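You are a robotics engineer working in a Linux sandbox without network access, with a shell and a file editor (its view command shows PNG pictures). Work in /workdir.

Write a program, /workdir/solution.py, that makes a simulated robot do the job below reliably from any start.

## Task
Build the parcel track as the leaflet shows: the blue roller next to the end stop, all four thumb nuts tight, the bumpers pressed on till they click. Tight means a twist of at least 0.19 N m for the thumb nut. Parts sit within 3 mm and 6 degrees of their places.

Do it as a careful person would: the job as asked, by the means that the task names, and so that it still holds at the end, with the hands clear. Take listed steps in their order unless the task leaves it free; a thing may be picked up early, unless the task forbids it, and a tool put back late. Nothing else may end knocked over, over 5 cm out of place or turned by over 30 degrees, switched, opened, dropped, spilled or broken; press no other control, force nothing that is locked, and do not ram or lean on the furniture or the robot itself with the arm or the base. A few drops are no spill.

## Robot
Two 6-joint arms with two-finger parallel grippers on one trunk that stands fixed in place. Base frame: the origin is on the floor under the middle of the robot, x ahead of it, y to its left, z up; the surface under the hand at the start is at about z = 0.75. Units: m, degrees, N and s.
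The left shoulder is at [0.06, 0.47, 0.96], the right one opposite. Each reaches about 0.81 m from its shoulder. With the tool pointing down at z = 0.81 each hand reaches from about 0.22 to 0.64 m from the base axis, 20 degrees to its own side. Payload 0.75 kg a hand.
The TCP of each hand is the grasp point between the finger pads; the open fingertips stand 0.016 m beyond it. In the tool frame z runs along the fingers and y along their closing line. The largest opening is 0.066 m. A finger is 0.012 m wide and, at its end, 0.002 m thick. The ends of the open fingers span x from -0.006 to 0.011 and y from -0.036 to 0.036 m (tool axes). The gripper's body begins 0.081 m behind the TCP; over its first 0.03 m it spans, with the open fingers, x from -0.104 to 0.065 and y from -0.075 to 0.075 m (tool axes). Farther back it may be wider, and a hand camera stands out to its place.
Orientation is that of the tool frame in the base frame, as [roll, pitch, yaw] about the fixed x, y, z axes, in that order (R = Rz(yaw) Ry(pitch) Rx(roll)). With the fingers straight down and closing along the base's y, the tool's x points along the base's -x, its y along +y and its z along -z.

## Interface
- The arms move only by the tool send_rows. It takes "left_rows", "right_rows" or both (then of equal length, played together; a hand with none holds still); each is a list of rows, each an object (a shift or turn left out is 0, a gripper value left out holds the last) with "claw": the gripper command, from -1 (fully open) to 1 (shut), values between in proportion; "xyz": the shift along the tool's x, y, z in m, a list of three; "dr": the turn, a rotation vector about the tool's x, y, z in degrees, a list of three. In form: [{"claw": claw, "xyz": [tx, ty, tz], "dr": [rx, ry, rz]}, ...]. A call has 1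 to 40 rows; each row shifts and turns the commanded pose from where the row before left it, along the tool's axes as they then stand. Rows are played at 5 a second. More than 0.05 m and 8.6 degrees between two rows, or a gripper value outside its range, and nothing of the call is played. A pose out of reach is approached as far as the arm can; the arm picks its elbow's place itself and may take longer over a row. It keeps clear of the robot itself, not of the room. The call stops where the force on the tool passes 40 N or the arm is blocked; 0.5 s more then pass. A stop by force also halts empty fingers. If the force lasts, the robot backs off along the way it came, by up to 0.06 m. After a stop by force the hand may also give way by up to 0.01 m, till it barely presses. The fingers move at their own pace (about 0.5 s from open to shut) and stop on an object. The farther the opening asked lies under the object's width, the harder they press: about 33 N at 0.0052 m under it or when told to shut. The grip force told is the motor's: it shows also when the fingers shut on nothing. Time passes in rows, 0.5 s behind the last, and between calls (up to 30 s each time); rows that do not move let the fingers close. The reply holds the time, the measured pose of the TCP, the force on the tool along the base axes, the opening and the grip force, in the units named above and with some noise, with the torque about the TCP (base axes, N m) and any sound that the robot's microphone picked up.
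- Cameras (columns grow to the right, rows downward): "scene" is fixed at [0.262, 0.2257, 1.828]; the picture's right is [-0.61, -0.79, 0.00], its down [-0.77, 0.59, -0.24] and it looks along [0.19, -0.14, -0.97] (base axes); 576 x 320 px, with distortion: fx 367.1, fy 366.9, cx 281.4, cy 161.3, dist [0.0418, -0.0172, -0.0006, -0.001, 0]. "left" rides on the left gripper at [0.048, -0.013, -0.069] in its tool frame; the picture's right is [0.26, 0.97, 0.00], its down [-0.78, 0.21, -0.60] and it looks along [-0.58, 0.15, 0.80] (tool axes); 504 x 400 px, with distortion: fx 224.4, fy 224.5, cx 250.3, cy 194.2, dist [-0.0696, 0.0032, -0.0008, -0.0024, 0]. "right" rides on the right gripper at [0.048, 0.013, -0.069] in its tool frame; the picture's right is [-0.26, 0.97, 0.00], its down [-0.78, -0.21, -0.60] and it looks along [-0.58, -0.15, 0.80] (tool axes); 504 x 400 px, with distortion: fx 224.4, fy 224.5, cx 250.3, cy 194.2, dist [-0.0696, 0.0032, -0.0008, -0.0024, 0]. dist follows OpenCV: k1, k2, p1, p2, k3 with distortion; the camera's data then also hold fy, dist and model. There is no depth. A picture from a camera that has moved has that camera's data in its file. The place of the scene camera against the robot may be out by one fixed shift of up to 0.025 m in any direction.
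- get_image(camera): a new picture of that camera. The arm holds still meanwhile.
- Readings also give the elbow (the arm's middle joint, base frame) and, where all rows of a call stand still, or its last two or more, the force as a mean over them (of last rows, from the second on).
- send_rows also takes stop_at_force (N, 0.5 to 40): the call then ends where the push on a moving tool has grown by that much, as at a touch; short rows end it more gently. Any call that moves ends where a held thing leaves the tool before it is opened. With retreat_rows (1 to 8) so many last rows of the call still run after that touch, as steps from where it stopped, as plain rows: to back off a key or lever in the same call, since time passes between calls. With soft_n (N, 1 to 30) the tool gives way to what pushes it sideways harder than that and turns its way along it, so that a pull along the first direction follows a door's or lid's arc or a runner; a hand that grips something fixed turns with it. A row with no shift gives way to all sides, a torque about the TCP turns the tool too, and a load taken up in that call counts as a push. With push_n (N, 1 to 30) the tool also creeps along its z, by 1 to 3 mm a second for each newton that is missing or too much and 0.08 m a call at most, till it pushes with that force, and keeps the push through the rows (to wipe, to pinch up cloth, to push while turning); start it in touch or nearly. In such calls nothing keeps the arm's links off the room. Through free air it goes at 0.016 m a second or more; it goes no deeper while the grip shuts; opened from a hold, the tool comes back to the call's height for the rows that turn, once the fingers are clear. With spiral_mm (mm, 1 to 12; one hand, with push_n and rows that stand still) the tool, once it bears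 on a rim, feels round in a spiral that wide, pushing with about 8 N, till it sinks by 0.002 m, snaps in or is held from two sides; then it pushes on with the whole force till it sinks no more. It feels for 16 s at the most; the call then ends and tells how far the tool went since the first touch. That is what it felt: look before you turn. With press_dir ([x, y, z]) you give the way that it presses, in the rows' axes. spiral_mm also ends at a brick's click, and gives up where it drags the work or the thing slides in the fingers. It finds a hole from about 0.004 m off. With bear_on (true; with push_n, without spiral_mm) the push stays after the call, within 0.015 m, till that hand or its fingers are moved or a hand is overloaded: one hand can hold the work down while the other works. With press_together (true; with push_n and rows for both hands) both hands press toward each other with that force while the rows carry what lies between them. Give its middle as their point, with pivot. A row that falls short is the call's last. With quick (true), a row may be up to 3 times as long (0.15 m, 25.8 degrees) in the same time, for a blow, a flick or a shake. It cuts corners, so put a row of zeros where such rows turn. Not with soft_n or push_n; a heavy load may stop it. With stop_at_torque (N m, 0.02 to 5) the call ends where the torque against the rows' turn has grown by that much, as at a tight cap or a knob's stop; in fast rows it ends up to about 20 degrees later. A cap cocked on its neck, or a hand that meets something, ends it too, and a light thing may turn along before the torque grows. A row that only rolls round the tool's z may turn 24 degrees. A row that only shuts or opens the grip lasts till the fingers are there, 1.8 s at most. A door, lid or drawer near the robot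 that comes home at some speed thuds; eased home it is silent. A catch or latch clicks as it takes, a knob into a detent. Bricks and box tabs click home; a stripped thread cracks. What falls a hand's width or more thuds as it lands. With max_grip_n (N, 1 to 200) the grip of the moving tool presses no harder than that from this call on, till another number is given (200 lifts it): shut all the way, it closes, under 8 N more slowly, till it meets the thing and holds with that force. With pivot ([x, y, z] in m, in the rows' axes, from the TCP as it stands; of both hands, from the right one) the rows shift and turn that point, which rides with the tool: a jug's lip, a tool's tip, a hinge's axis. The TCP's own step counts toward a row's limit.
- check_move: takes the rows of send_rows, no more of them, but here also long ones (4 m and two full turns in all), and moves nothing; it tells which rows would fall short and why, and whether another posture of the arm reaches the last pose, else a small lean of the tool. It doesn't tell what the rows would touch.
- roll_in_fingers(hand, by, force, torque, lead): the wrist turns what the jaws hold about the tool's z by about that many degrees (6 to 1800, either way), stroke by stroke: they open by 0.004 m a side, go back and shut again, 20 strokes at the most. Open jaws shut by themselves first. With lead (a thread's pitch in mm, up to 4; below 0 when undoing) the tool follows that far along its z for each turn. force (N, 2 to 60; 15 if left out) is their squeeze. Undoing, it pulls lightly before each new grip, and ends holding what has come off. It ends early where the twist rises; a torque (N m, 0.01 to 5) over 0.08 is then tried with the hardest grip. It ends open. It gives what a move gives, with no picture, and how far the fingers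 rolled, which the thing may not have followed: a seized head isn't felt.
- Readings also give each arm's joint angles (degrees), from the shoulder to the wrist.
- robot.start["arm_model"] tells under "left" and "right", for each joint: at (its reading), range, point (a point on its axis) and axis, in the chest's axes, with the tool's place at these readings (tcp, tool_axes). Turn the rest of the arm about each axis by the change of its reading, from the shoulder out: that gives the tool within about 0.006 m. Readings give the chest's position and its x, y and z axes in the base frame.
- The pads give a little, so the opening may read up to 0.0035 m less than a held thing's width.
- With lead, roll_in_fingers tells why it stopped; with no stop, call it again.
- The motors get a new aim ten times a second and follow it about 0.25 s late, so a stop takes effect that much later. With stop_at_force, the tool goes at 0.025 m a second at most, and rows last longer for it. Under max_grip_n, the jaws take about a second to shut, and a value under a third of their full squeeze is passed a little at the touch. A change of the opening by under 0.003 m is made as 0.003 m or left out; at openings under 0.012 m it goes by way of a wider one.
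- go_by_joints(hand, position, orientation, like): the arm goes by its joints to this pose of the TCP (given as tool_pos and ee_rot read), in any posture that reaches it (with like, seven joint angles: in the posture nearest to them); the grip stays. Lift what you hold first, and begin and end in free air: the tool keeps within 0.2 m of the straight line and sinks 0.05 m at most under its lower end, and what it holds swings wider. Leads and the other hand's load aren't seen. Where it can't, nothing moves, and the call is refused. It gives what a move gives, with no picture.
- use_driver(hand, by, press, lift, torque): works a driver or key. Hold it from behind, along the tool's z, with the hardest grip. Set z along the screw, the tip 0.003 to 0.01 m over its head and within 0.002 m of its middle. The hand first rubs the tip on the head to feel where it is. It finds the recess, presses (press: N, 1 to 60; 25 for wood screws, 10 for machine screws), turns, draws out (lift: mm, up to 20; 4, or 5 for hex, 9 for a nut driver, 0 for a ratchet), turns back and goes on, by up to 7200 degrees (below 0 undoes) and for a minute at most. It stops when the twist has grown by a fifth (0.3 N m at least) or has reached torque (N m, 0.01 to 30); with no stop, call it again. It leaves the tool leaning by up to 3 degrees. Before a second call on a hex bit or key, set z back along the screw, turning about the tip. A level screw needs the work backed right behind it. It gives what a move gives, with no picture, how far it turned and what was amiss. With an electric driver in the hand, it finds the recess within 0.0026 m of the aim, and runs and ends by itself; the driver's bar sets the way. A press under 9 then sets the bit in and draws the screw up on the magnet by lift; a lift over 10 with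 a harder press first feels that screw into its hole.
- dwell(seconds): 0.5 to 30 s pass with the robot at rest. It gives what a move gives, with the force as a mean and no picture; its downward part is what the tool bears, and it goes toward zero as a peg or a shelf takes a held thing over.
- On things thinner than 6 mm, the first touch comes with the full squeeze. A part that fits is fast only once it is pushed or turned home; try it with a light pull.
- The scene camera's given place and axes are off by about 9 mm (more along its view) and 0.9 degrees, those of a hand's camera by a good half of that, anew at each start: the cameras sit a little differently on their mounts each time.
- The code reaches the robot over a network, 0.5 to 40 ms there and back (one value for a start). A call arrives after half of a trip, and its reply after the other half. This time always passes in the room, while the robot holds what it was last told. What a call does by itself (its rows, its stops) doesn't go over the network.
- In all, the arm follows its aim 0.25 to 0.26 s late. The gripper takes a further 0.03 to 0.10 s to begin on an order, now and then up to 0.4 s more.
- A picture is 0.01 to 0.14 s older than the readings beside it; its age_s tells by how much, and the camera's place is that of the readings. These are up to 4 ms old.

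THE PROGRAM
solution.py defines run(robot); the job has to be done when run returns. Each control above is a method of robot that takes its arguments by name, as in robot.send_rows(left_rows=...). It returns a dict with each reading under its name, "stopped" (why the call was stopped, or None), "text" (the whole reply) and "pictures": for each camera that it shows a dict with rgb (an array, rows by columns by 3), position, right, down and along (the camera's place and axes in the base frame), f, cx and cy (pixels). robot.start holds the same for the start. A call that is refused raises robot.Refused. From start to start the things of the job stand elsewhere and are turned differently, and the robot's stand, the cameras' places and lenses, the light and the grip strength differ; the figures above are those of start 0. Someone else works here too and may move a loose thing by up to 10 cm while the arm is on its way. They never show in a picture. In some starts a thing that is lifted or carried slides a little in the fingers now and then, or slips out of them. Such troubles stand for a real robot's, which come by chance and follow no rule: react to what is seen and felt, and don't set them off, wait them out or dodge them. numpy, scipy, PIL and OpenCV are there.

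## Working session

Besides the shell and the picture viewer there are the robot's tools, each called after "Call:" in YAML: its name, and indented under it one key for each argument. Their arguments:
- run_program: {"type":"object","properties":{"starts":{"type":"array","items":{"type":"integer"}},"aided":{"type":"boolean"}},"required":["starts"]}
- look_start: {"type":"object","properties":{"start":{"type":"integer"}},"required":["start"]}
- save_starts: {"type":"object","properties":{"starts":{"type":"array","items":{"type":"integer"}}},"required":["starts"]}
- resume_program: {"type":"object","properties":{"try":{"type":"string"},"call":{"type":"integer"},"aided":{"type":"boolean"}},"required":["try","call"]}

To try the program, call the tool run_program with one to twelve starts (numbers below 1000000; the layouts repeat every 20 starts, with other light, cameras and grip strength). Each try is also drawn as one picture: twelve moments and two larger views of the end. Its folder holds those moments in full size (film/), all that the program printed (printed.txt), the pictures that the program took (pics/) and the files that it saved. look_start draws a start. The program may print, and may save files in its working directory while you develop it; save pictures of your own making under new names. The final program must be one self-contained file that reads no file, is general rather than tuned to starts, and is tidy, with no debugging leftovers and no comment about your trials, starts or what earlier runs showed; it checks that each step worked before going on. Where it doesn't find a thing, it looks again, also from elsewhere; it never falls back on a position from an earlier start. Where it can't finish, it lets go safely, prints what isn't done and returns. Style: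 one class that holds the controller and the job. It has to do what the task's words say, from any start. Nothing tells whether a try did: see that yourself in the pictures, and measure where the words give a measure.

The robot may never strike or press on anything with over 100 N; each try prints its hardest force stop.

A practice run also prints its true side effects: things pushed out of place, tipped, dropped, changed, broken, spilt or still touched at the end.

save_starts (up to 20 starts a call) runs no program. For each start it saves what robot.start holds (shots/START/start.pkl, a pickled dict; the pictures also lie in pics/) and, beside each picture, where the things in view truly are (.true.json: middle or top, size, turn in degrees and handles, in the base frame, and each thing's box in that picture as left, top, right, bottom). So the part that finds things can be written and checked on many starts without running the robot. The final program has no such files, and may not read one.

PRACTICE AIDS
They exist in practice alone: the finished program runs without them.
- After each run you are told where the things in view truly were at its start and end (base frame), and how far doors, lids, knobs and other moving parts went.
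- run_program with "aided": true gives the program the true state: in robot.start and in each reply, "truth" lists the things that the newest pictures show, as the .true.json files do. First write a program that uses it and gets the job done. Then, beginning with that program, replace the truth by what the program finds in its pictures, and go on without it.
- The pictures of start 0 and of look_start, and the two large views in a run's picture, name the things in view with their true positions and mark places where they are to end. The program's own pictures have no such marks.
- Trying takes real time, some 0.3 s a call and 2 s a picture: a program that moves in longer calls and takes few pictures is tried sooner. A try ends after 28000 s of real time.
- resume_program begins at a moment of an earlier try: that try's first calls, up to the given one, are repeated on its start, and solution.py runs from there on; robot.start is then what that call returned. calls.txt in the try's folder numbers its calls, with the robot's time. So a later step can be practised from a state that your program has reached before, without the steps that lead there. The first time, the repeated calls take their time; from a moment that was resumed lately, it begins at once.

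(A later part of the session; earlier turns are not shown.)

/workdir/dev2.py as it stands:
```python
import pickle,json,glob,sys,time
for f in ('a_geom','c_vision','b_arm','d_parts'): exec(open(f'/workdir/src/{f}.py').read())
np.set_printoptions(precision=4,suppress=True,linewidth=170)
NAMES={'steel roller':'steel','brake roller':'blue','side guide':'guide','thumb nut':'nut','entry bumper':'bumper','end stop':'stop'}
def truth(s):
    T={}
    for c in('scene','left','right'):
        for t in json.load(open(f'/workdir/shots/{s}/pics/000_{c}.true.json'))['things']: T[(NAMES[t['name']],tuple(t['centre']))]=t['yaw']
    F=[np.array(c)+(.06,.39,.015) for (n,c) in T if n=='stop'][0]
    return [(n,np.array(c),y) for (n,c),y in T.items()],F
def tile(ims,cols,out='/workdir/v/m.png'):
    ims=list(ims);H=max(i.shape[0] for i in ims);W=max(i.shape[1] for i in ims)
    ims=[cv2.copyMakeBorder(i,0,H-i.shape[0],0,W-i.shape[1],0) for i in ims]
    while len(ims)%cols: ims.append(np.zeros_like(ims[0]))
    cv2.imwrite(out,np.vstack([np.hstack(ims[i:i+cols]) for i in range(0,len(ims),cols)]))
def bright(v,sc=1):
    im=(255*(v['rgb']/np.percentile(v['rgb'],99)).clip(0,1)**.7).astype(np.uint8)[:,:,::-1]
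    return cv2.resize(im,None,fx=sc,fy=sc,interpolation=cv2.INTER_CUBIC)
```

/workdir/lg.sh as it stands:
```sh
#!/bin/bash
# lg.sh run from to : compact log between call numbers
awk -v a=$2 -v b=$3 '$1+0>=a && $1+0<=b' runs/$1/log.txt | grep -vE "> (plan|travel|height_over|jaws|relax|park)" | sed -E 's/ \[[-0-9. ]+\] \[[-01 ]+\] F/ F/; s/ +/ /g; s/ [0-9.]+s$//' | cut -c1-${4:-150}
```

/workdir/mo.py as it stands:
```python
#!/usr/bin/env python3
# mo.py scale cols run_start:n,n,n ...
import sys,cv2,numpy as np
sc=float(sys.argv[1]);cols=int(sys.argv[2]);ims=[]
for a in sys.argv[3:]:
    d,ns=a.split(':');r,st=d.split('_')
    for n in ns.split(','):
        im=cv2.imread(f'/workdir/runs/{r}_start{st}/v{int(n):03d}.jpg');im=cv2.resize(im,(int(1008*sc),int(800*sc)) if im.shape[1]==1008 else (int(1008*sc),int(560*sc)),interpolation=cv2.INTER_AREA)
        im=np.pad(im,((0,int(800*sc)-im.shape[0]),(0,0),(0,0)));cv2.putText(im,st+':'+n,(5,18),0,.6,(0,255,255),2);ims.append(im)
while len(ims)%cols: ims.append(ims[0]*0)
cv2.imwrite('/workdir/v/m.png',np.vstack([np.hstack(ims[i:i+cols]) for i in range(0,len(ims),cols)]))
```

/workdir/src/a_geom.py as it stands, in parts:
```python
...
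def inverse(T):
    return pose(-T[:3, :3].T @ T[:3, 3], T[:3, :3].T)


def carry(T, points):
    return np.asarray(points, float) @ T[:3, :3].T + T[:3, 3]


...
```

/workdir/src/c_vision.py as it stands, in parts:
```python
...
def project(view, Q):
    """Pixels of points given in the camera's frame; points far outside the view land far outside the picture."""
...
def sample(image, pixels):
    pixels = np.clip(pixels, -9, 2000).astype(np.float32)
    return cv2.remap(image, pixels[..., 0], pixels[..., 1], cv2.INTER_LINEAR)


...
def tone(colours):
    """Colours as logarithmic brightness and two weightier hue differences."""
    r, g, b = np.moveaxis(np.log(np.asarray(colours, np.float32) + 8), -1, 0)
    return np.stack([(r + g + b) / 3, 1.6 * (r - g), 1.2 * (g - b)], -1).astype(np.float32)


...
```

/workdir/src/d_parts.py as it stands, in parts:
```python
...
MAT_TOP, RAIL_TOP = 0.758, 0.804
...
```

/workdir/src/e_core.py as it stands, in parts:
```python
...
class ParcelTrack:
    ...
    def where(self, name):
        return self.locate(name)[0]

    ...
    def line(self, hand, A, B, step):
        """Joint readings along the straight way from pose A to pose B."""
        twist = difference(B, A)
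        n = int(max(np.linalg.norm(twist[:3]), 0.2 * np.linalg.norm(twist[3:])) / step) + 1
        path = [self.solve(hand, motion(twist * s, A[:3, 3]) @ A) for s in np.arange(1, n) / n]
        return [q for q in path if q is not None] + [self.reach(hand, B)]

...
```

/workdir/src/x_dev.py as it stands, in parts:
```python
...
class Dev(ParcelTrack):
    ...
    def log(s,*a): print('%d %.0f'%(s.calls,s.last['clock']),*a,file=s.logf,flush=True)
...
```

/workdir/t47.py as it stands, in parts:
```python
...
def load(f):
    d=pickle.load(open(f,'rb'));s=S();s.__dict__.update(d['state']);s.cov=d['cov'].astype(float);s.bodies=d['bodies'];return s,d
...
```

View /workdir/v/m.png

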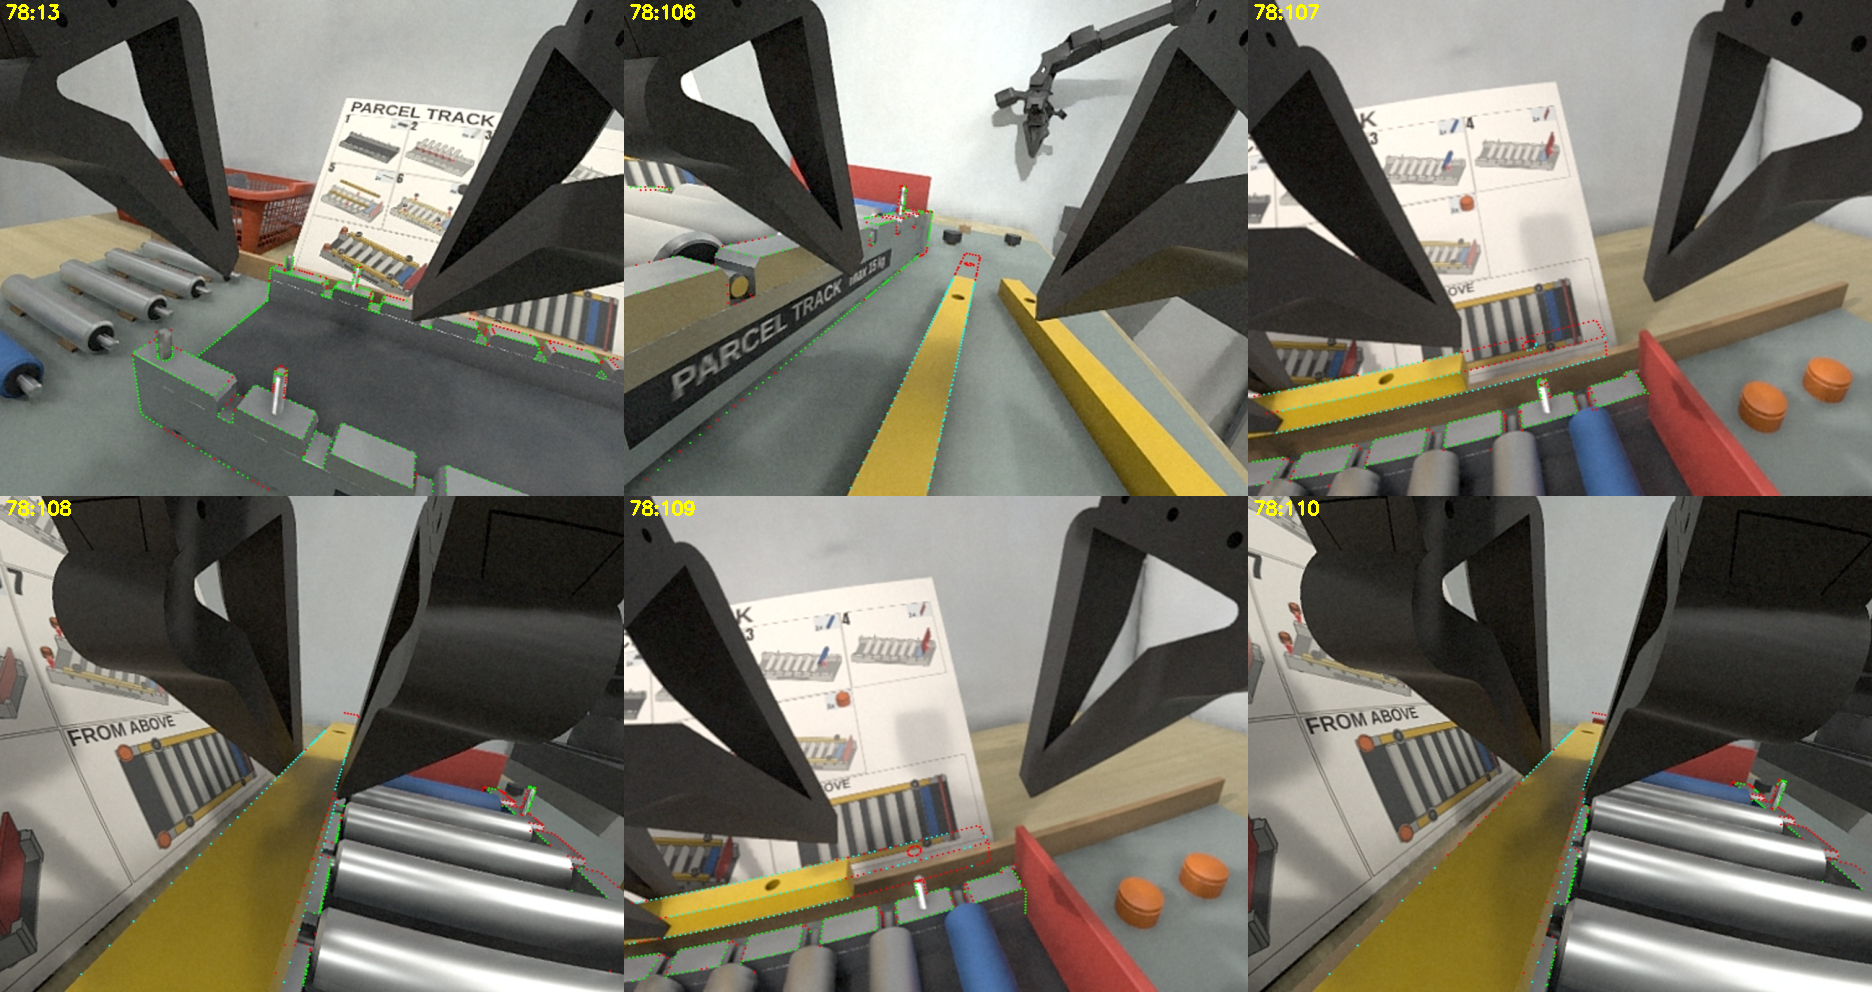

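```bash
cd /workdir && ./lg.sh 024_start83 288 340 130 | grep -v drive | head -50; ./mo.py 0.62 3 024_83:$(awk '$1>=290 && $1<=312' runs/024_start83/log.txt | grep -oE " v[0-9]+ " | uniq | tr -d ' v' | head -6 | paste -sd,)
```

```text
288 602 v099 r frame ok 0.56 110 [0.1 0.3 0.2|0.0 0.0 -0.0] far 0.8
288 602 v099 r blue 1 ok 0.45 121 [0.2 0.0 0.1|0.0 -0.0 0.0] far 0.6 [1.6 0. 0.1]
288 602 height_over 0.3
288 602 > release right blue 1 frame
289 604 op 0.0248 32.3 F [2.0, 1.8, -0.5] [0.0, 0.39, -0.06] at [ 0.5374 -0.2286 0.8065]
290 606 op 0.0338 0.0 F [3.1, 1.3, -0.8] [-0.01, 0.15, -0.08] at [ 0.5382 -0.228 0.8066]
291 608 > confirm right blue 1
292 608 v100 l frame ok 0.62 216 [-0.0 0.0 0.0|0.0 -0.0 -0.0] far 0.4
292 608 v100 l blue 1 ok 0.71 64 [0.2 0.4 -0.1|0.0 -0.2 0.0] far 0.6 [-0.6 0.3 -0.2]
292 608 > sits blue 1
292 608 sits True [-0.2 0.4 0.5 0.2 0.4 0.2]
293 616 DONE blue 1 {'centre': [0.562, -0.228, 0.796], 'yaw': -90.0, 'tilt': 90, 'foot_top_z': [0.779, 0.813]}
293 616 CHECKPOINT 07
293 616 STEP 8 stop [ 0. -0.182 0.005] 0
293 616 > fit_long stop 1
293 616 > fetch stop 1
293 616 plan 0.0 grasp [ 2. 0. 29.] tool z [ 0. 0. -1.] q [ 0. 18. 116. 1. 46. 80.]
293 616 > pick right stop 1
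293 616 > seize right stop 1
295 622 v101 r frame NO 0.00 0 [0.0 0.0 0.0|0.0 0.0 0.0] far 0.0
295 622 v101 r stop 1 NO 0.06 7 [0.0 0.0 -0.0|0.0 0.0 -0.9] far 0.2 [-75.4 19.5 0. ]
295 622 > face right 0.16
296 629 face right dist 160 [ 0.55 0.24 -0.8 ] [ -9. 1. 132. 22. 31. -49.]
297 629 v102 r frame ok 0.62 58 [-0.2 0.3 0.6|0.0 -0.1 0.1] far 0.4
297 629 v102 r stop 1 NO 0.03 5 [-0.9 -0.3 -0.0|0.0 0.0 -0.5] far 0.2 [-75.4 19.5 0. ]
297 629 > face right 0.16
298 633 face right dist 160 [ 0.41 -0.18 -0.89] [ 3. 4. 124. -5. 43. 31.]
299 633 v103 r frame NO 0.00 0 [0.0 0.0 0.0|0.0 0.0 0.0] far 0.0
299 633 v103 r stop 1 NO 0.06 8 [-5.8 -1.1 -0.4|-0.0 0.1 0.9] far 0.8 [-75.4 19.5 0. ]
299 633 FAIL 8 stop stop 1 is not where it was ['fit_long', 'fetch', 'pick', 'seize']
300 634 op 0.0658 0.0 F [2.1, 1.0, 0.0] [-0.08, 0.07, 0.0] at [0.2971 0.5596 0.9494]
301 636 op 0.0658 0.0 F [1.9, 1.2, -0.8] [-0.06, 0.03, 0.02] at [0.2971 0.5596 0.9494]
302 637 op 0.0658 0.0 F [0.6, -0.1, -0.3] [0.06, 0.06, -0.06] at [ 0.4098 -0.4671 0.8714]
303 638 op 0.0658 0.0 F [0.0, -0.3, 0.1] [0.05, 0.02, -0.05] at [ 0.4098 -0.4671 0.8715]
305 643 > survey
306 643 v104 s frame ok 0.57 320 [0.5 -0.6 -0.3|-0.2 -0.0 -0.0] far 1.0
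306 643 > spot
306 643 v104 s stop 1 NO 0.11 5 [4.3 1.4 -0.0|-0.0 0.0 -1.0] far 0.7 [ 83.7 -31.1 0. ]
306 643 v104 s guide 1 ok 0.86 101 [0.5 0.5 -0.4|-0.0 -0.1 -0.0] far 0.3 [ 1.4 0.3 -0. ]
306 643 v104 s guide 2 ok 0.84 100 [-0.6 0.2 -0.2|-0.0 -0.1 0.3] far 0.2 [ 1.8 0. -0. ]
306 643 v104 s bumper 1 ok 0.97 28 [0.2 -0.3 -0.0|0.0 0.0 0.0] far 0.1 [ 0.6 -1.6 -0. ]
306 643 v104 s bumper 2 ok 1.00 27 [-0.1 0.3 -0.0|-0.0 0.0 0.0] far 0.1 [-0.2 -2.1 -0. ]
306 643 v104 s nut 1 ok 0.92 21 [-2.1 0.7 -0.1|0.0 0.0 -0.0] far 0.3 [ 0.1 -2.5 -0. ]
306 643 v104 s nut 2 ok 0.72 17 [-1.4 -0.7 0.0|0.0 0.0 -0.0] far 0.2 [-0.7 -2.4 -0. ]
306 643 v104 s nut 3 ok 0.82 23 [0.4 -0.8 -0.0|0.0 0.0 0.0] far 0.1 [-0. -0.9 0. ]
306 643 v104 s nut 4 ok 0.76 22 [0.9 -1.3 -0.0|-0.0 0.0 -0.0] far 0.2 [ 0.4 -1.4 0. ]
306 643 STEP 8 stop [ 0. -0.182 0.005] 1
306 643 > fit_long stop 1
306 643 > fetch stop 1
306 643 plan 0.0 grasp [ 2. 0. 29.] tool z [ 0. 0. -1.] q [-5. 44. 70. 1. 67. 64.]
```

View /workdir/v/m.png

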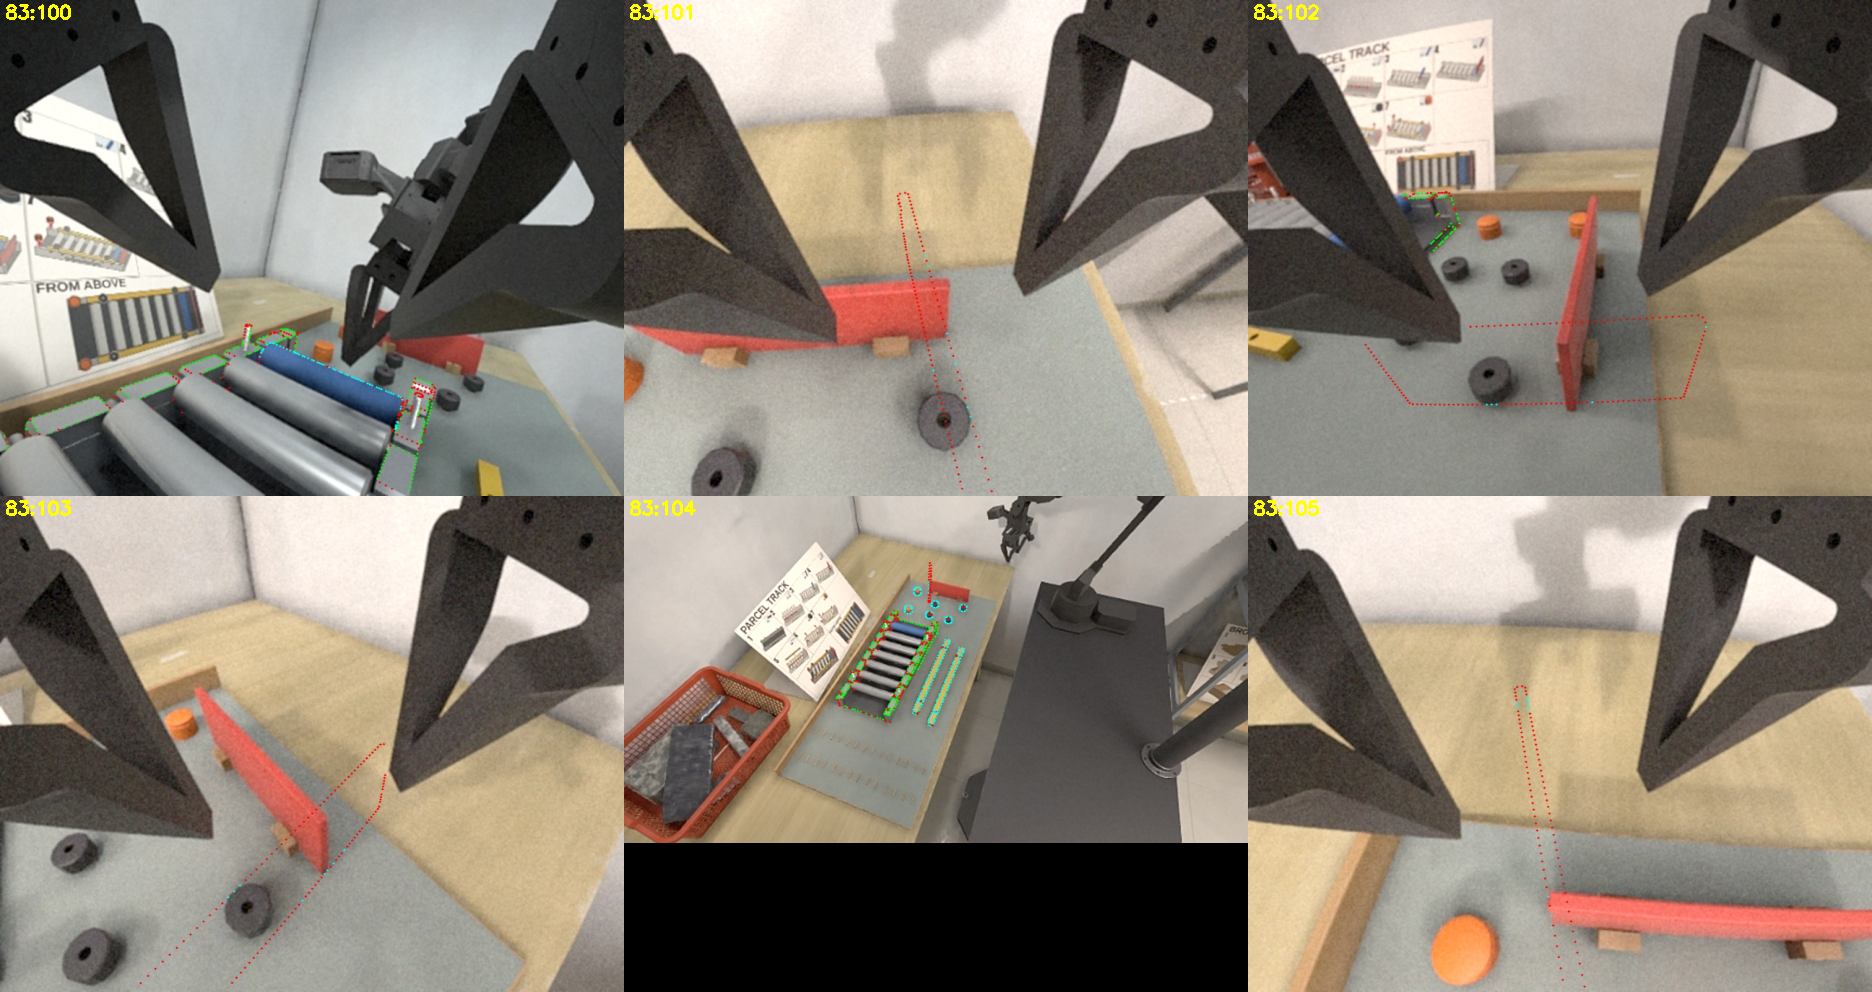

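```bash
cd /workdir && ./lg.sh 024_start75 385 600 150 | grep -vE "drive|^[0-9]+ [0-9]+ (op|>) " | cut -c1-130 | awk '!/ tw /|| (++n%4==0)' | head -90
```

```text
389 746 v130 r frame ok 0.58 81 [0.0 -0.2 1.1|0.0 -0.1 -0.0] far 0.8
389 746 v130 r nut 1 ok 0.45 47 [0.7 0.3 -0.2|-0.0 0.2 0.0] far 0.8 [-2. -1.9 -0.3]
394 751 v131 r frame ok 0.56 77 [0.3 -0.2 -0.2|0.0 -0.0 -0.0] far 0.7
394 751 v131 r nut 1 ok 0.61 79 [0.1 0.2 0.4|3.8 -5.3 -0.0] far 0.9 SHIFTED [-2.1 -1.8 0.4]
401 761 v132 r frame ok 0.56 68 [0.1 -0.2 0.9|0.1 0.1 -0.1] far 0.7
401 761 NUT {'centre': [0.686, -0.056, 0.833], 'yaw': -24.0, 'tilt': 0, 'foot_top_z': [0.824, 0.842]} 12.43417106430877
412 784 tw 0.15 turned 113 [0.17, -0.06, 0.15] [-7.1, -8.1, 1.5] 0.0243
420 802 tw 0.12 turned 213 [0.29, 0.0, 0.12] [-6.0, -7.7, 1.1] 0.0247
424 810 v133 r frame ok 0.51 53 [-0.6 -0.2 0.3|0.0 0.1 -0.1] far 0.9
424 810 NUT {'centre': [0.685, -0.056, 0.832], 'yaw': 111.0, 'tilt': 0, 'foot_top_z': [0.823, 0.841]} 237.9325652426926
432 825 tw 0.15 turned 313 [0.32, -0.07, 0.15] [-7.7, -8.5, 1.9] 0.0243
442 845 tw 0.16 turned 414 [0.29, -0.14, 0.16] [-8.5, -10.2, 0.3] 0.0243
449 857 v134 r frame ok 0.44 43 [0.1 -0.1 -0.4|0.1 0.1 -0.1] far 0.5
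449 857 NUT {'centre': [0.683, -0.057, 0.832], 'yaw': -119.0, 'tilt': 0, 'foot_top_z': [0.823, 0.841]} 463.8889685995864
454 866 tw 0.16 turned 514 [0.27, 0.04, 0.16] [-9.6, -10.0, 1.7] 0.0247
462 885 tw 0.12 turned 614 [0.23, -0.08, 0.12] [-14.3, -11.8, 2.7] 0.0243
470 901 v135 r frame ok 0.49 46 [-0.4 -0.9 -0.1|0.0 0.2 -0.3] far 1.5
470 901 NUT {'centre': [0.683, -0.057, 0.831], 'yaw': 16.0, 'tilt': 0, 'foot_top_z': [0.822, 0.84]} 689.9627272352983
473 906 tw 0.09 turned 715 [0.32, 0.01, 0.09] [-13.7, -11.5, 3.3] 0.0243
485 928 tw 0.15 turned 816 [0.28, -0.01, 0.15] [-6.7, -7.6, 0.2] 0.0247
493 947 tw 0.15 turned 917 [0.27, -0.19, 0.15] [-10.2, -9.9, 1.1] 0.0243
495 949 v136 r frame NO 0.36 36 [0.0 -0.3 0.2|0.1 0.2 -0.2] far 0.7
495 949 NUT {'centre': [0.682, -0.058, 0.83], 'yaw': 150.0, 'tilt': 0, 'foot_top_z': [0.821, 0.839]} 917.2694930156414
504 968 tw 0.18 turned 1018 [0.23, -0.01, 0.18] [-9.3, -9.9, 0.5] 0.0247
512 987 tw 0.17 turned 1119 [0.36, -0.02, 0.17] [-7.6, -9.2, -0.1] 0.0243
516 993 v137 r frame NO 0.35 36 [-0.7 0.6 -0.2|0.2 0.3 -0.2] far 1.0
516 993 NUT {'centre': [0.681, -0.058, 0.83], 'yaw': -80.0, 'tilt': 0, 'foot_top_z': [0.821, 0.839]} 1144.427585753439
521 1005 tw 0.11 turned 1220 [0.36, -0.05, 0.11] [-8.1, -8.3, -0.2] 0.0239
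531 1026 tw 0.15 turned 1321 [0.31, -0.14, 0.15] [-10.4, -10.8, 0.1] 0.0239
537 1037 v138 r frame NO 0.35 33 [-1.1 0.8 -0.8|0.3 0.5 -0.2] far 1.4
537 1037 NUT {'centre': [0.679, -0.059, 0.829], 'yaw': 50.0, 'tilt': 0, 'foot_top_z': [0.82, 0.838]} 1371.5062124375577
540 1044 tw 0.15 turned 1422 [0.35, 0.03, 0.15] [-11.4, -11.9, 1.6] 0.0239
550 1065 tw 0.14 turned 1524 [0.26, 0.08, 0.14] [-14.5, -14.0, 2.6] 0.0236
557 1079 tw 0.07 turned 1587 [0.34, -0.16, 0.07] [-6.5, -6.8, -0.2] 0.0236
561 1083 v139 r frame NO 0.38 33 [-1.5 1.0 -1.3|0.4 0.7 -0.4] far 2.1
561 1083 NUT {'centre': [0.677, -0.06, 0.828], 'yaw': 173.0, 'tilt': 0, 'foot_top_z': [0.819, 0.837]} 1599.635502927128
564 1090 tw 0.14 turned 1651 [0.34, 0.04, 0.14] [-11.0, -10.8, 1.2] 0.0224
573 1110 tw 0.14 turned 1752 [0.38, -0.12, 0.14] [-8.3, -9.6, -0.9] 0.022
581 1126 v140 r frame NO 0.22 25 [-0.2 0.8 0.9|0.2 0.1 -0.1] far 0.7
581 1126 NUT {'centre': [0.673, -0.062, 0.828], 'yaw': -62.0, 'tilt': 0, 'foot_top_z': [0.819, 0.837]} 1829.164913455808
582 1129 tw 0.09 turned 1855 [0.27, -0.04, 0.09] [-10.7, -10.5, -0.9] 0.0213
590 1148 FAIL 11 nut nut 1 is not between the fingers ['fit_nut', 'screw']
597 1162 v141 s frame ok 0.50 218 [-8.0 -3.8 -0.1|-0.1 -0.1 -2.8] far 1.6 SHIFTED
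597 1162 v141 s bumper 1 ok 1.00 28 [-0.8 -0.4 -0.0|-0.0 0.0 -0.0] far 0.1 [-2.8 -2.7 -0. ]
597 1162 v141 s bumper 2 ok 1.00 30 [-1.6 1.5 -0.1|0.0 0.0 0.0] far 0.3 [-3.6 -1.3 -0. ]
597 1162 v141 s nut 2 ok 0.84 27 [-0.8 1.5 -0.0|0.0 -0.0 0.0] far 0.2 [-3.1 -1.2 -0. ]
597 1162 v141 s nut 3 ok 0.77 24 [-0.8 -0.5 -0.0|0.0 0.0 -0.0] far 0.1 [-3.1 -1.1 -0. ]
597 1162 v141 s nut 4 ok 0.85 29 [-0.6 -0.2 -0.0|-0.0 0.0 -0.0] far 0.1 [-3. -1.8 -0. ]
597 1162 STEP 11 nut [ 0.076 -0.115 0.023] 1
597 1162 spanner right lean 47.5 [-0.0069 0. 0.017 ] 3.6118805001598675 [-300. -352.5] [-305. -350.]
599 1171 v142 r frame NO 0.32 30 [-0.5 0.8 1.3|0.1 -0.0 0.1] far 0.7
599 1171 v142 r nut 1 ok 0.82 92 [-2.0 0.3 0.3|0.1 0.1 0.0] far 1.4 [-1.5 -1.7 0.8]
```

```bash
cd /workdir && ls runs/024_start75 | grep -vE "^v[0-9]|^ck" ; ls start0 start0/pics; python3 -c "
import json,glob
f=sorted(glob.glob('shots/*/pics/*scene*true.json'))[0]
d=json.load(open(f))
for t in (d if isinstance(d,list) else d.get('things',d)): print({k:v for k,v in t.items() if k!='box'})
" | cut -c1-200 | head -30; ls runs/024_start65/film | head -20
```

```text
calls.txt
film
film.png
log.txt
moves.pkl
pics
printed.txt
sends.pkl
solution.py
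start0:
pics

start0/pics:
000_left.json
000_left.png
000_right.json
000_right.png
000_scene.json
000_scene.png
{'name': 'steel roller', 'centre': [0.549, 0.395, 0.771], 'size': [0.026, 0.026, 0.166], 'yaw': 0.0, 'tilt': 90, 'foot_top_z': [0.758, 0.783]}
{'name': 'steel roller', 'centre': [0.345, 0.395, 0.771], 'size': [0.026, 0.026, 0.166], 'yaw': 0.0, 'tilt': 90, 'foot_top_z': [0.758, 0.783]}
{'name': 'steel roller', 'centre': [0.6, 0.395, 0.771], 'size': [0.026, 0.026, 0.166], 'yaw': 0.0, 'tilt': 90, 'foot_top_z': [0.758, 0.783]}
{'name': 'steel roller', 'centre': [0.396, 0.395, 0.771], 'size': [0.026, 0.026, 0.166], 'yaw': 0.0, 'tilt': 90, 'foot_top_z': [0.758, 0.783]}
{'name': 'steel roller', 'centre': [0.651, 0.395, 0.771], 'size': [0.026, 0.026, 0.166], 'yaw': 0.0, 'tilt': 90, 'foot_top_z': [0.758, 0.783]}
{'name': 'steel roller', 'centre': [0.498, 0.395, 0.771], 'size': [0.026, 0.026, 0.166], 'yaw': 0.0, 'tilt': 90, 'foot_top_z': [0.758, 0.783]}
{'name': 'brake roller', 'centre': [0.447, 0.395, 0.771], 'size': [0.026, 0.026, 0.166], 'yaw': 0.0, 'tilt': 90, 'foot_top_z': [0.758, 0.783]}
{'name': 'end stop', 'centre': [0.5, -0.33, 0.789], 'size': [0.006, 0.166, 0.062], 'yaw': -90.0, 'tilt': 0, 'foot_top_z': [0.758, 0.82]}
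{'name': 'side guide', 'centre': [0.422, 0.05, 0.765], 'size': [0.31, 0.015, 0.014], 'yaw': -90.0, 'tilt': 0, 'foot_top_z': [0.758, 0.772]}
{'name': 'side guide', 'centre': [0.318, 0.04, 0.765], 'size': [0.31, 0.015, 0.014], 'yaw': -93.0, 'tilt': 0, 'foot_top_z': [0.758, 0.772]}
{'name': 'entry bumper', 'centre': [0.621, -0.211, 0.769], 'size': [0.028, 0.027, 0.022], 'yaw': -15.0, 'tilt': 0, 'foot_top_z': [0.758, 0.78]}
{'name': 'thumb nut', 'centre': [0.53, -0.2, 0.767], 'size': [0.026, 0.026, 0.018], 'yaw': -90.0, 'tilt': 0, 'foot_top_z': [0.758, 0.776]}
{'name': 'thumb nut', 'centre': [0.53, -0.262, 0.767], 'size': [0.026, 0.026, 0.018], 'yaw': -90.0, 'tilt': 0, 'foot_top_z': [0.758, 0.776]}
{'name': 'entry bumper', 'centre': [0.615, -0.262, 0.769], 'size': [0.028, 0.027, 0.022], 'yaw': -90.0, 'tilt': 0, 'foot_top_z': [0.758, 0.78]}
{'name': 'thumb nut', 'centre': [0.455, -0.2, 0.767], 'size': [0.026, 0.026, 0.018], 'yaw': -90.0, 'tilt': 0, 'foot_top_z': [0.758, 0.776]}
{'name': 'thumb nut', 'centre': [0.435, -0.286, 0.767], 'size': [0.026, 0.026, 0.018], 'yaw': 40.0, 'tilt': 0, 'foot_top_z': [0.758, 0.776]}
00_0s.png
01_50s.png
02_106s.png
03_196s.png
04_335s.png
05_524s.png
06_764s.png
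07_949s.png
08_1173s.png
09_1524s.png
10_1879s.png
11_2123s.png
```

View /workdir/start0/pics/000_scene.png

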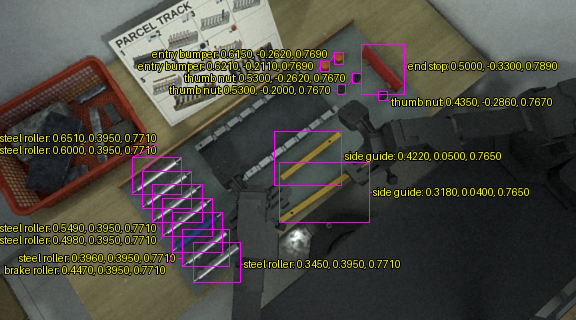

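```bash
cd /workdir && ./lg.sh 024_start75 826 850 170; ./mo.py 0.62 3 024_75:$(awk '$1>=830 && $1<=856' runs/024_start75/log.txt | grep -oE " v[0-9]+ " | uniq | tr -d ' v' | head -6 | paste -sd,)
```

```text
826 1740 op 0.0365 0.0 F [-1.0, -0.5, 0.3] [0.06, -0.13, 0.06] at [0.6765 0.1676 0.8391]
827 1742 drive l 6 [1.0 1.0 -1.2|-0.2 0.4 0.2] F [-0.6, -0.3, -4.9]
827 1742 > confirm left nut 4
828 1742 v175 l frame ok 0.53 56 [-1.2 -0.7 0.4|-0.0 0.1 -0.1] far 0.8
828 1742 v175 l nut 4 ok 0.95 101 [-0.1 0.4 -0.1|-0.2 0.0 -0.0] far 0.5 [-2.2 -0. 0.1]
828 1742 > sits nut 4
828 1742 sits True [ 0.1 0.3 0.1 -0.1 0.3 0.1]
828 1742 DONE nut 4 {'centre': [0.682, 0.166, 0.827], 'yaw': -3.0, 'tilt': 0, 'foot_top_z': [0.818, 0.836]}
828 1742 CHECKPOINT 13
828 1742 STEP 14 nut [-0.076 0.115 0.023] 0
828 1742 > fit_nut nut 3
828 1742 > spanner nut 3
828 1742 spanner left lean 0.0 [0.0025 0. 0.012 ] 1.0241829747883755 [-330. -480.] [-427.5 -472.5]
828 1742 > take left nut 3
828 1742 plan 0.1 grasp [ 2. 0. 12.] tool z [ 0. 0. -1.] q [21. 54. 57. 3. 67. 2.]
829 1751 drive l 26 [0.5 -0.5 0.3|-0.2 -0.4 0.0] F [5.8, 0.8, -0.8]
829 1751 > pick right nut 3
829 1751 > seize right nut 3
830 1756 drive r 22 [0.5 -0.2 -0.3|0.1 0.1 -0.2] F [-12.0, -4.2, 1.4]
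831 1756 v176 r frame ok 0.77 33 [0.5 -0.3 -0.5|-0.0 0.1 -0.1] far 0.4
831 1756 v176 r nut 3 ok 0.84 88 [0.4 0.3 0.6|-0.1 -0.1 -0.0] far 1.1 [-3.9 -2.2 0.1]
831 1756 > grip right nut 3
832 1758 drive r 2 [0.8 -1.0 -0.8|-0.1 0.2 -0.1] F [0.3, -0.4, 2.9]
833 1760 drive r 5 [1.0 -0.4 1.0|-0.0 0.1 -0.1] F [2.3, 1.3, 3.7]
834 1762 op 0.0243 32.6 F [4.0, 0.6, 7.9] [0.0, 0.25, 0.04] at [ 0.5795 -0.2641 0.7797]
835 1763 drive r 4 [0.9 1.4 -0.1|-0.1 -0.2 0.0] F [1.7, 0.0, -3.6]
835 1763 > set_down right nut 3
836 1772 drive r 37 [-0.4 -1.0 0.6|0.0 -0.3 0.2] F [1.4, 3.6, 2.0]
837 1772 v177 r frame NO 0.00 0 [0.0 0.0 0.0|0.0 0.0 0.0] far 0.0
837 1772 v177 r nut 3 ok 0.69 80 [-0.4 0.2 -0.5|0.6 0.6 0.0] far 0.7 [-2.5 -2.1 -1.2]
838 1775 drive r 9 [0.6 0.4 1.3|0.4 -0.1 0.2] F [-5.4, -10.3, 4.0]
838 1775 > release right nut 3
839 1776 op 0.0243 33.1 F [-2.0, -2.6, -0.2] [0.04, -0.07, 0.04] at [0.3489 0.0318 0.7794]
840 1777 op 0.0365 0.3 F [6.2, 9.8, -1.2] [-0.16, 0.14, -0.01] at [0.3488 0.0316 0.7766]
841 1777 TEXT send_rows ['heard: thud'] None
841 1780 drive r 6 [-1.0 -1.1 -2.9|-0.1 0.0 0.0] F [0.0, 0.8, -4.7]
842 1780 v178 r frame NO 0.00 0 [0.0 0.0 0.0|0.0 0.0 0.0] far 0.0
842 1780 v178 r nut 3 NO 0.04 4 [-0.2 -0.0 0.0|-0.0 0.0 0.0] far 0.1 [-165.8 84.7 -60.5]
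843 1788 drive r 35 [-0.9 0.4 0.7|-0.1 -0.3 -0.2] F [5.8, -2.0, 1.0]
843 1788 > pick left nut 3
843 1788 > seize left nut 3
844 1794 drive l 28 [0.2 1.9 -1.8|0.3 0.2 0.3] F [-0.4, 1.1, 1.4]
845 1794 v179 l frame ok 0.57 88 [0.3 -0.7 1.3|-0.1 -0.1 -0.0] far 0.6
845 1794 v179 l nut 3 NO 0.08 8 [-1.1 -0.6 -0.0|0.0 -0.1 0.0] far 0.7 [-165.8 84.7 -60.5]
845 1794 > face left 0.16
846 1799 drive l 14 [-1.6 -0.3 -0.6|0.2 0.3 -0.0] F [4.7, -6.5, -2.1]
846 1799 face left dist 160 [-0.08 -0.72 -0.69] [-44. 29. 97. -37. 40. 78.]
847 1799 v180 l frame ok 0.65 52 [-0.3 -0.2 0.5|-0.1 0.1 -0.0] far 0.5
847 1799 v180 l nut 3 NO 0.15 12 [-4.4 0.8 0.0|-0.1 0.1 -0.1] far 2.4 [-165.8 84.7 -60.5]
847 1799 > face left 0.16
848 1805 drive l 22 [0.9 0.2 -0.6|0.1 -0.2 -0.2] F [3.6, -7.9, -1.8]
848 1805 face left dist 160 [ 0.71 -0.15 -0.69] [-69. 28. 100. 40. 41. -85.]
849 1805 v181 l frame ok 0.63 152 [-0.1 -1.2 0.6|-0.2 0.0 -0.1] far 0.5
849 1805 v181 l nut 3 NO 0.05 4 [0.3 -0.1 0.2|-0.0 0.0 0.0] far 0.2 [-165.8 84.7 -60.5]
849 1805 FAIL 14 nut nut 3 is not where it was ['fit_nut', 'take', 'pick', 'seize']
850 1806 op 0.0661 0.2 F [0.8, -0.8, -0.4] [0.06, 0.1, 0.11] at [0.3144 0.0523 0.8397]
```

View /workdir/v/m.png

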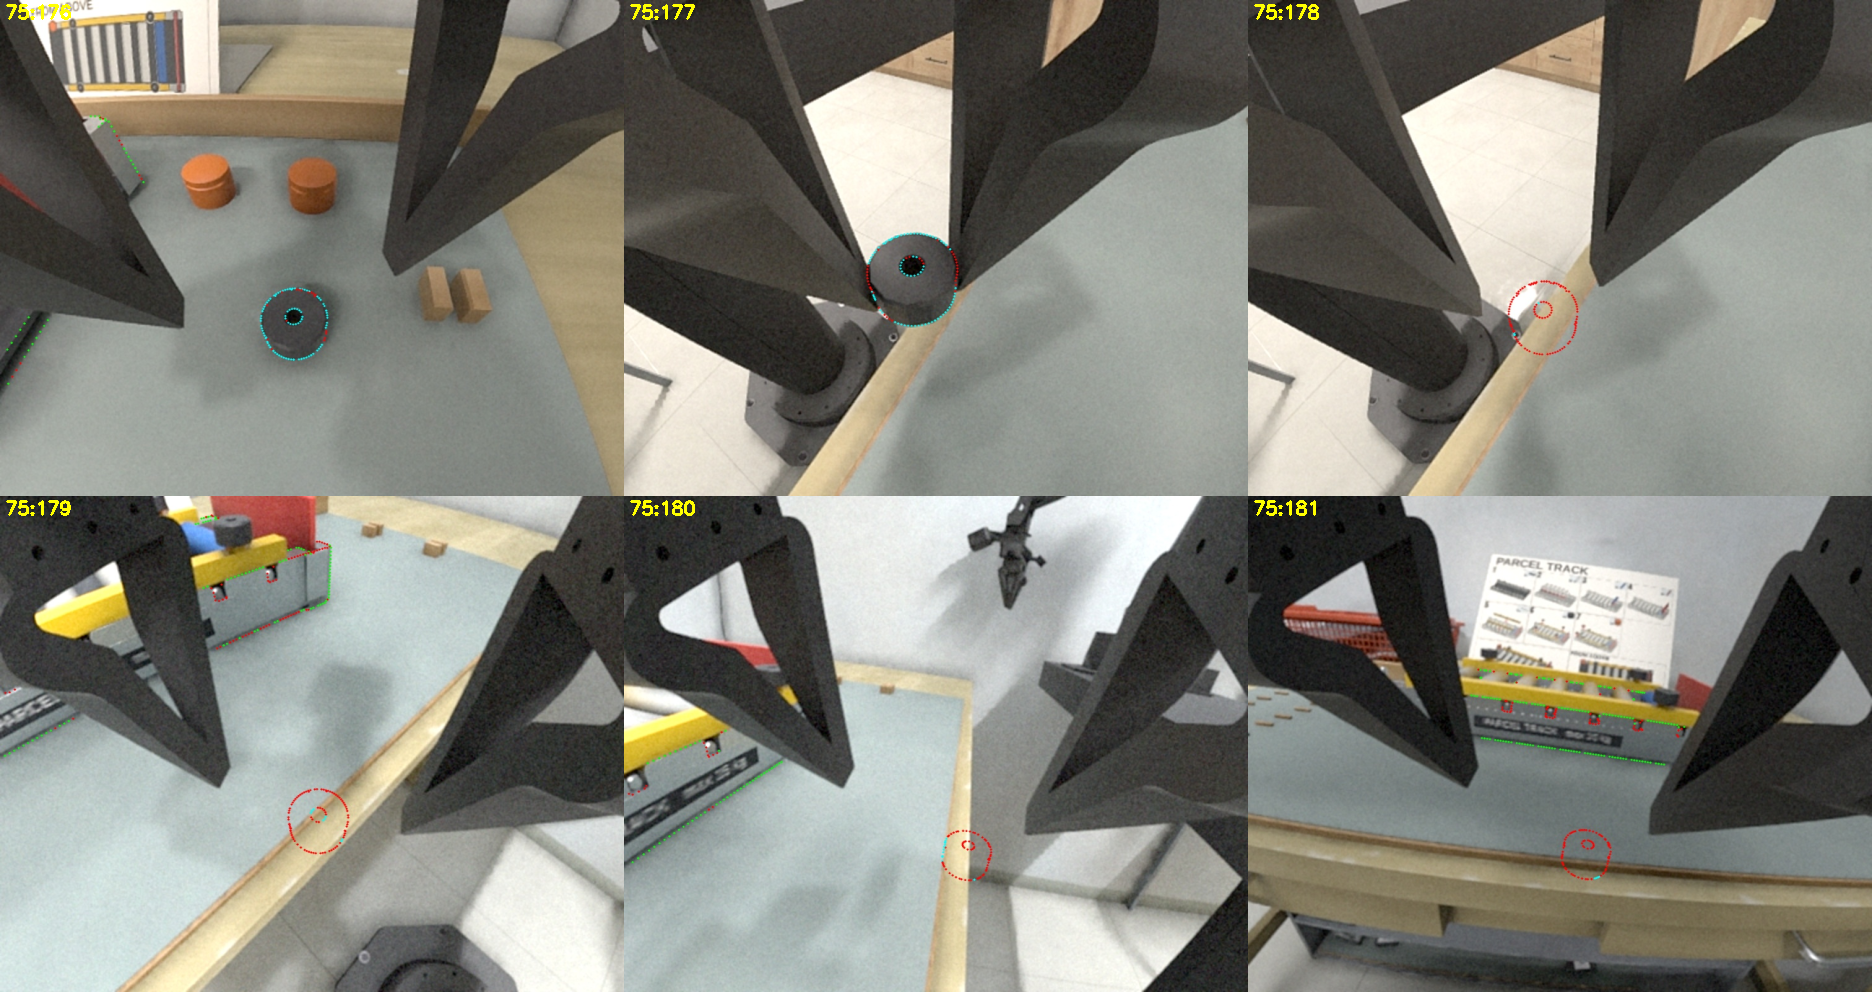

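```bash
cd /workdir && cat t52.py | head -20; cat > t59.py <<'E'
from dev3 import *
ims=[]
for r in sorted(glob.glob('runs/024_start*')):
    n=re_=None
    for l in open(r+'/log.txt'):
        if ' s guide 1 ' in l: n=l.split()[2];break
    s,v=load(r+'/%s.pkl'%n);F=s.where('frame');cam=s.where('scene camera')
    xs=np.arange(.2,-.34,-.002);ys=np.arange(.5,-.5,-.002)
    P=np.stack(np.meshgrid(xs,ys,[MAT_TOP-RAIL_TOP],indexing='ij'),-1)[:,:,0]
    im=sample(v['rgb'],project(v,carry(inverse(cam)@F,P)));im=(255*(im/np.percentile(im,99)).clip(0,1)**.7).astype(np.uint8)[:,:,::-1].copy()
    for x in (.124,-.275): cv2.line(im,(0,int((.2-x)/.002)),(25,int((.2-x)/.002)),(0,0,255));cv2.line(im,(240,int((.2-x)/.002)),(260,int((.2-x)/.002)),(0,0,255))
    t=tone(sample(v['rgb'],project(v,carry(inverse(cam)@F,P))));g=(t[...,1]*-1-t[...,2]);
    prof=g[:,150:350].mean(1);d=np.diff(prof);k=215+np.argmin(d[215:262]);pr=g[190:222].mean(0);e=np.diff(pr)
    print(r[-2:],F[:2,3].round(3),'front %.3f'%(xs[k]-.001),'left %.3f right %.3f'%(ys[np.argmax(e[:60])]-.001,ys[440+np.argmin(e[440:])]-.001))
    ims.append(im)
cv2.imwrite('v/m.png',np.vstack([np.hstack(ims[i:i+3]) for i in range(0,12,3)]))
E
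python3 t59.py
```

```text
from dev3 import *
def plan(f,x0,x1,y0,y1,z,ppm=14):
    s,v=load(f);F=s.where('frame');C=s.where(v['name'])
    xs=np.arange(x0,x1,1e-3/ppm);ys=np.arange(y1,y0,-1e-3/ppm)
    g=np.stack(np.meshgrid(xs,ys,[z]),-1)[:,:,0]
    px=project(v,carry(inverse(C)@F,g)).astype(np.float32)
    im=cv2.remap(v['rgb'],px[...,0],px[...,1],cv2.INTER_CUBIC);im=(255*(im/np.percentile(im,99.5)).clip(0,1)**.7).astype(np.uint8)[:,:,::-1].copy()
    for x in np.arange(np.ceil(x0*500)/500,x1,.002):
        i=int((x-x0)*1e3*ppm);cv2.line(im,(i,0),(i,12),(0,255,255),1)
        if round(x*1e3)%4==0: cv2.putText(im,'%d'%abs(round(x*1e3)),(i-9,26),0,.4,(0,255,255))
    print(f,carry(inverse(F),C[:3,3]))
    return im
if __name__=='__main__':
    import glob
    # hand pictures whose camera is nearly over a roller end
    c=[]
    for f in glob.glob('runs/021_start4[58]/v*.pkl')+glob.glob('runs/021_start5[56]/v*.pkl'):
        d=pickle.load(open(f,'rb'))
        if d['eye']=='scene' or sum(b.get('fitted',False) for b in d['bodies'].values())not in(6,7,8): continue
        p=np.array(d['raw']['position'])-d['bodies']['frame']['pose'][:3,3]
41 [ 0.565 -0.083] front -0.249 left 0.435 right -0.439
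53 [0.611 0.062] front -0.249 left 0.439 right -0.439
56 [0.564 0.059] front -0.249 left 0.437 right -0.439
62 [ 0.608 -0.04 ] front -0.249 left 0.441 right -0.441
64 [0.51  0.014] front -0.249 left 0.435 right -0.441
65 [0.615 0.01 ] front -0.249 left 0.437 right -0.439
66 [0.52  0.063] front -0.249 left 0.437 right -0.437
67 [ 0.467 -0.036] front -0.247 left 0.437 right -0.439
70 [0.458 0.06 ] front -0.251 left 0.441 right -0.441
75 [0.608 0.059] front -0.249 left 0.437 right -0.439
78 [0.514 0.062] front -0.249 left 0.441 right -0.437
83 [ 0.562 -0.09 ] front -0.249 left 0.441 right -0.441
```

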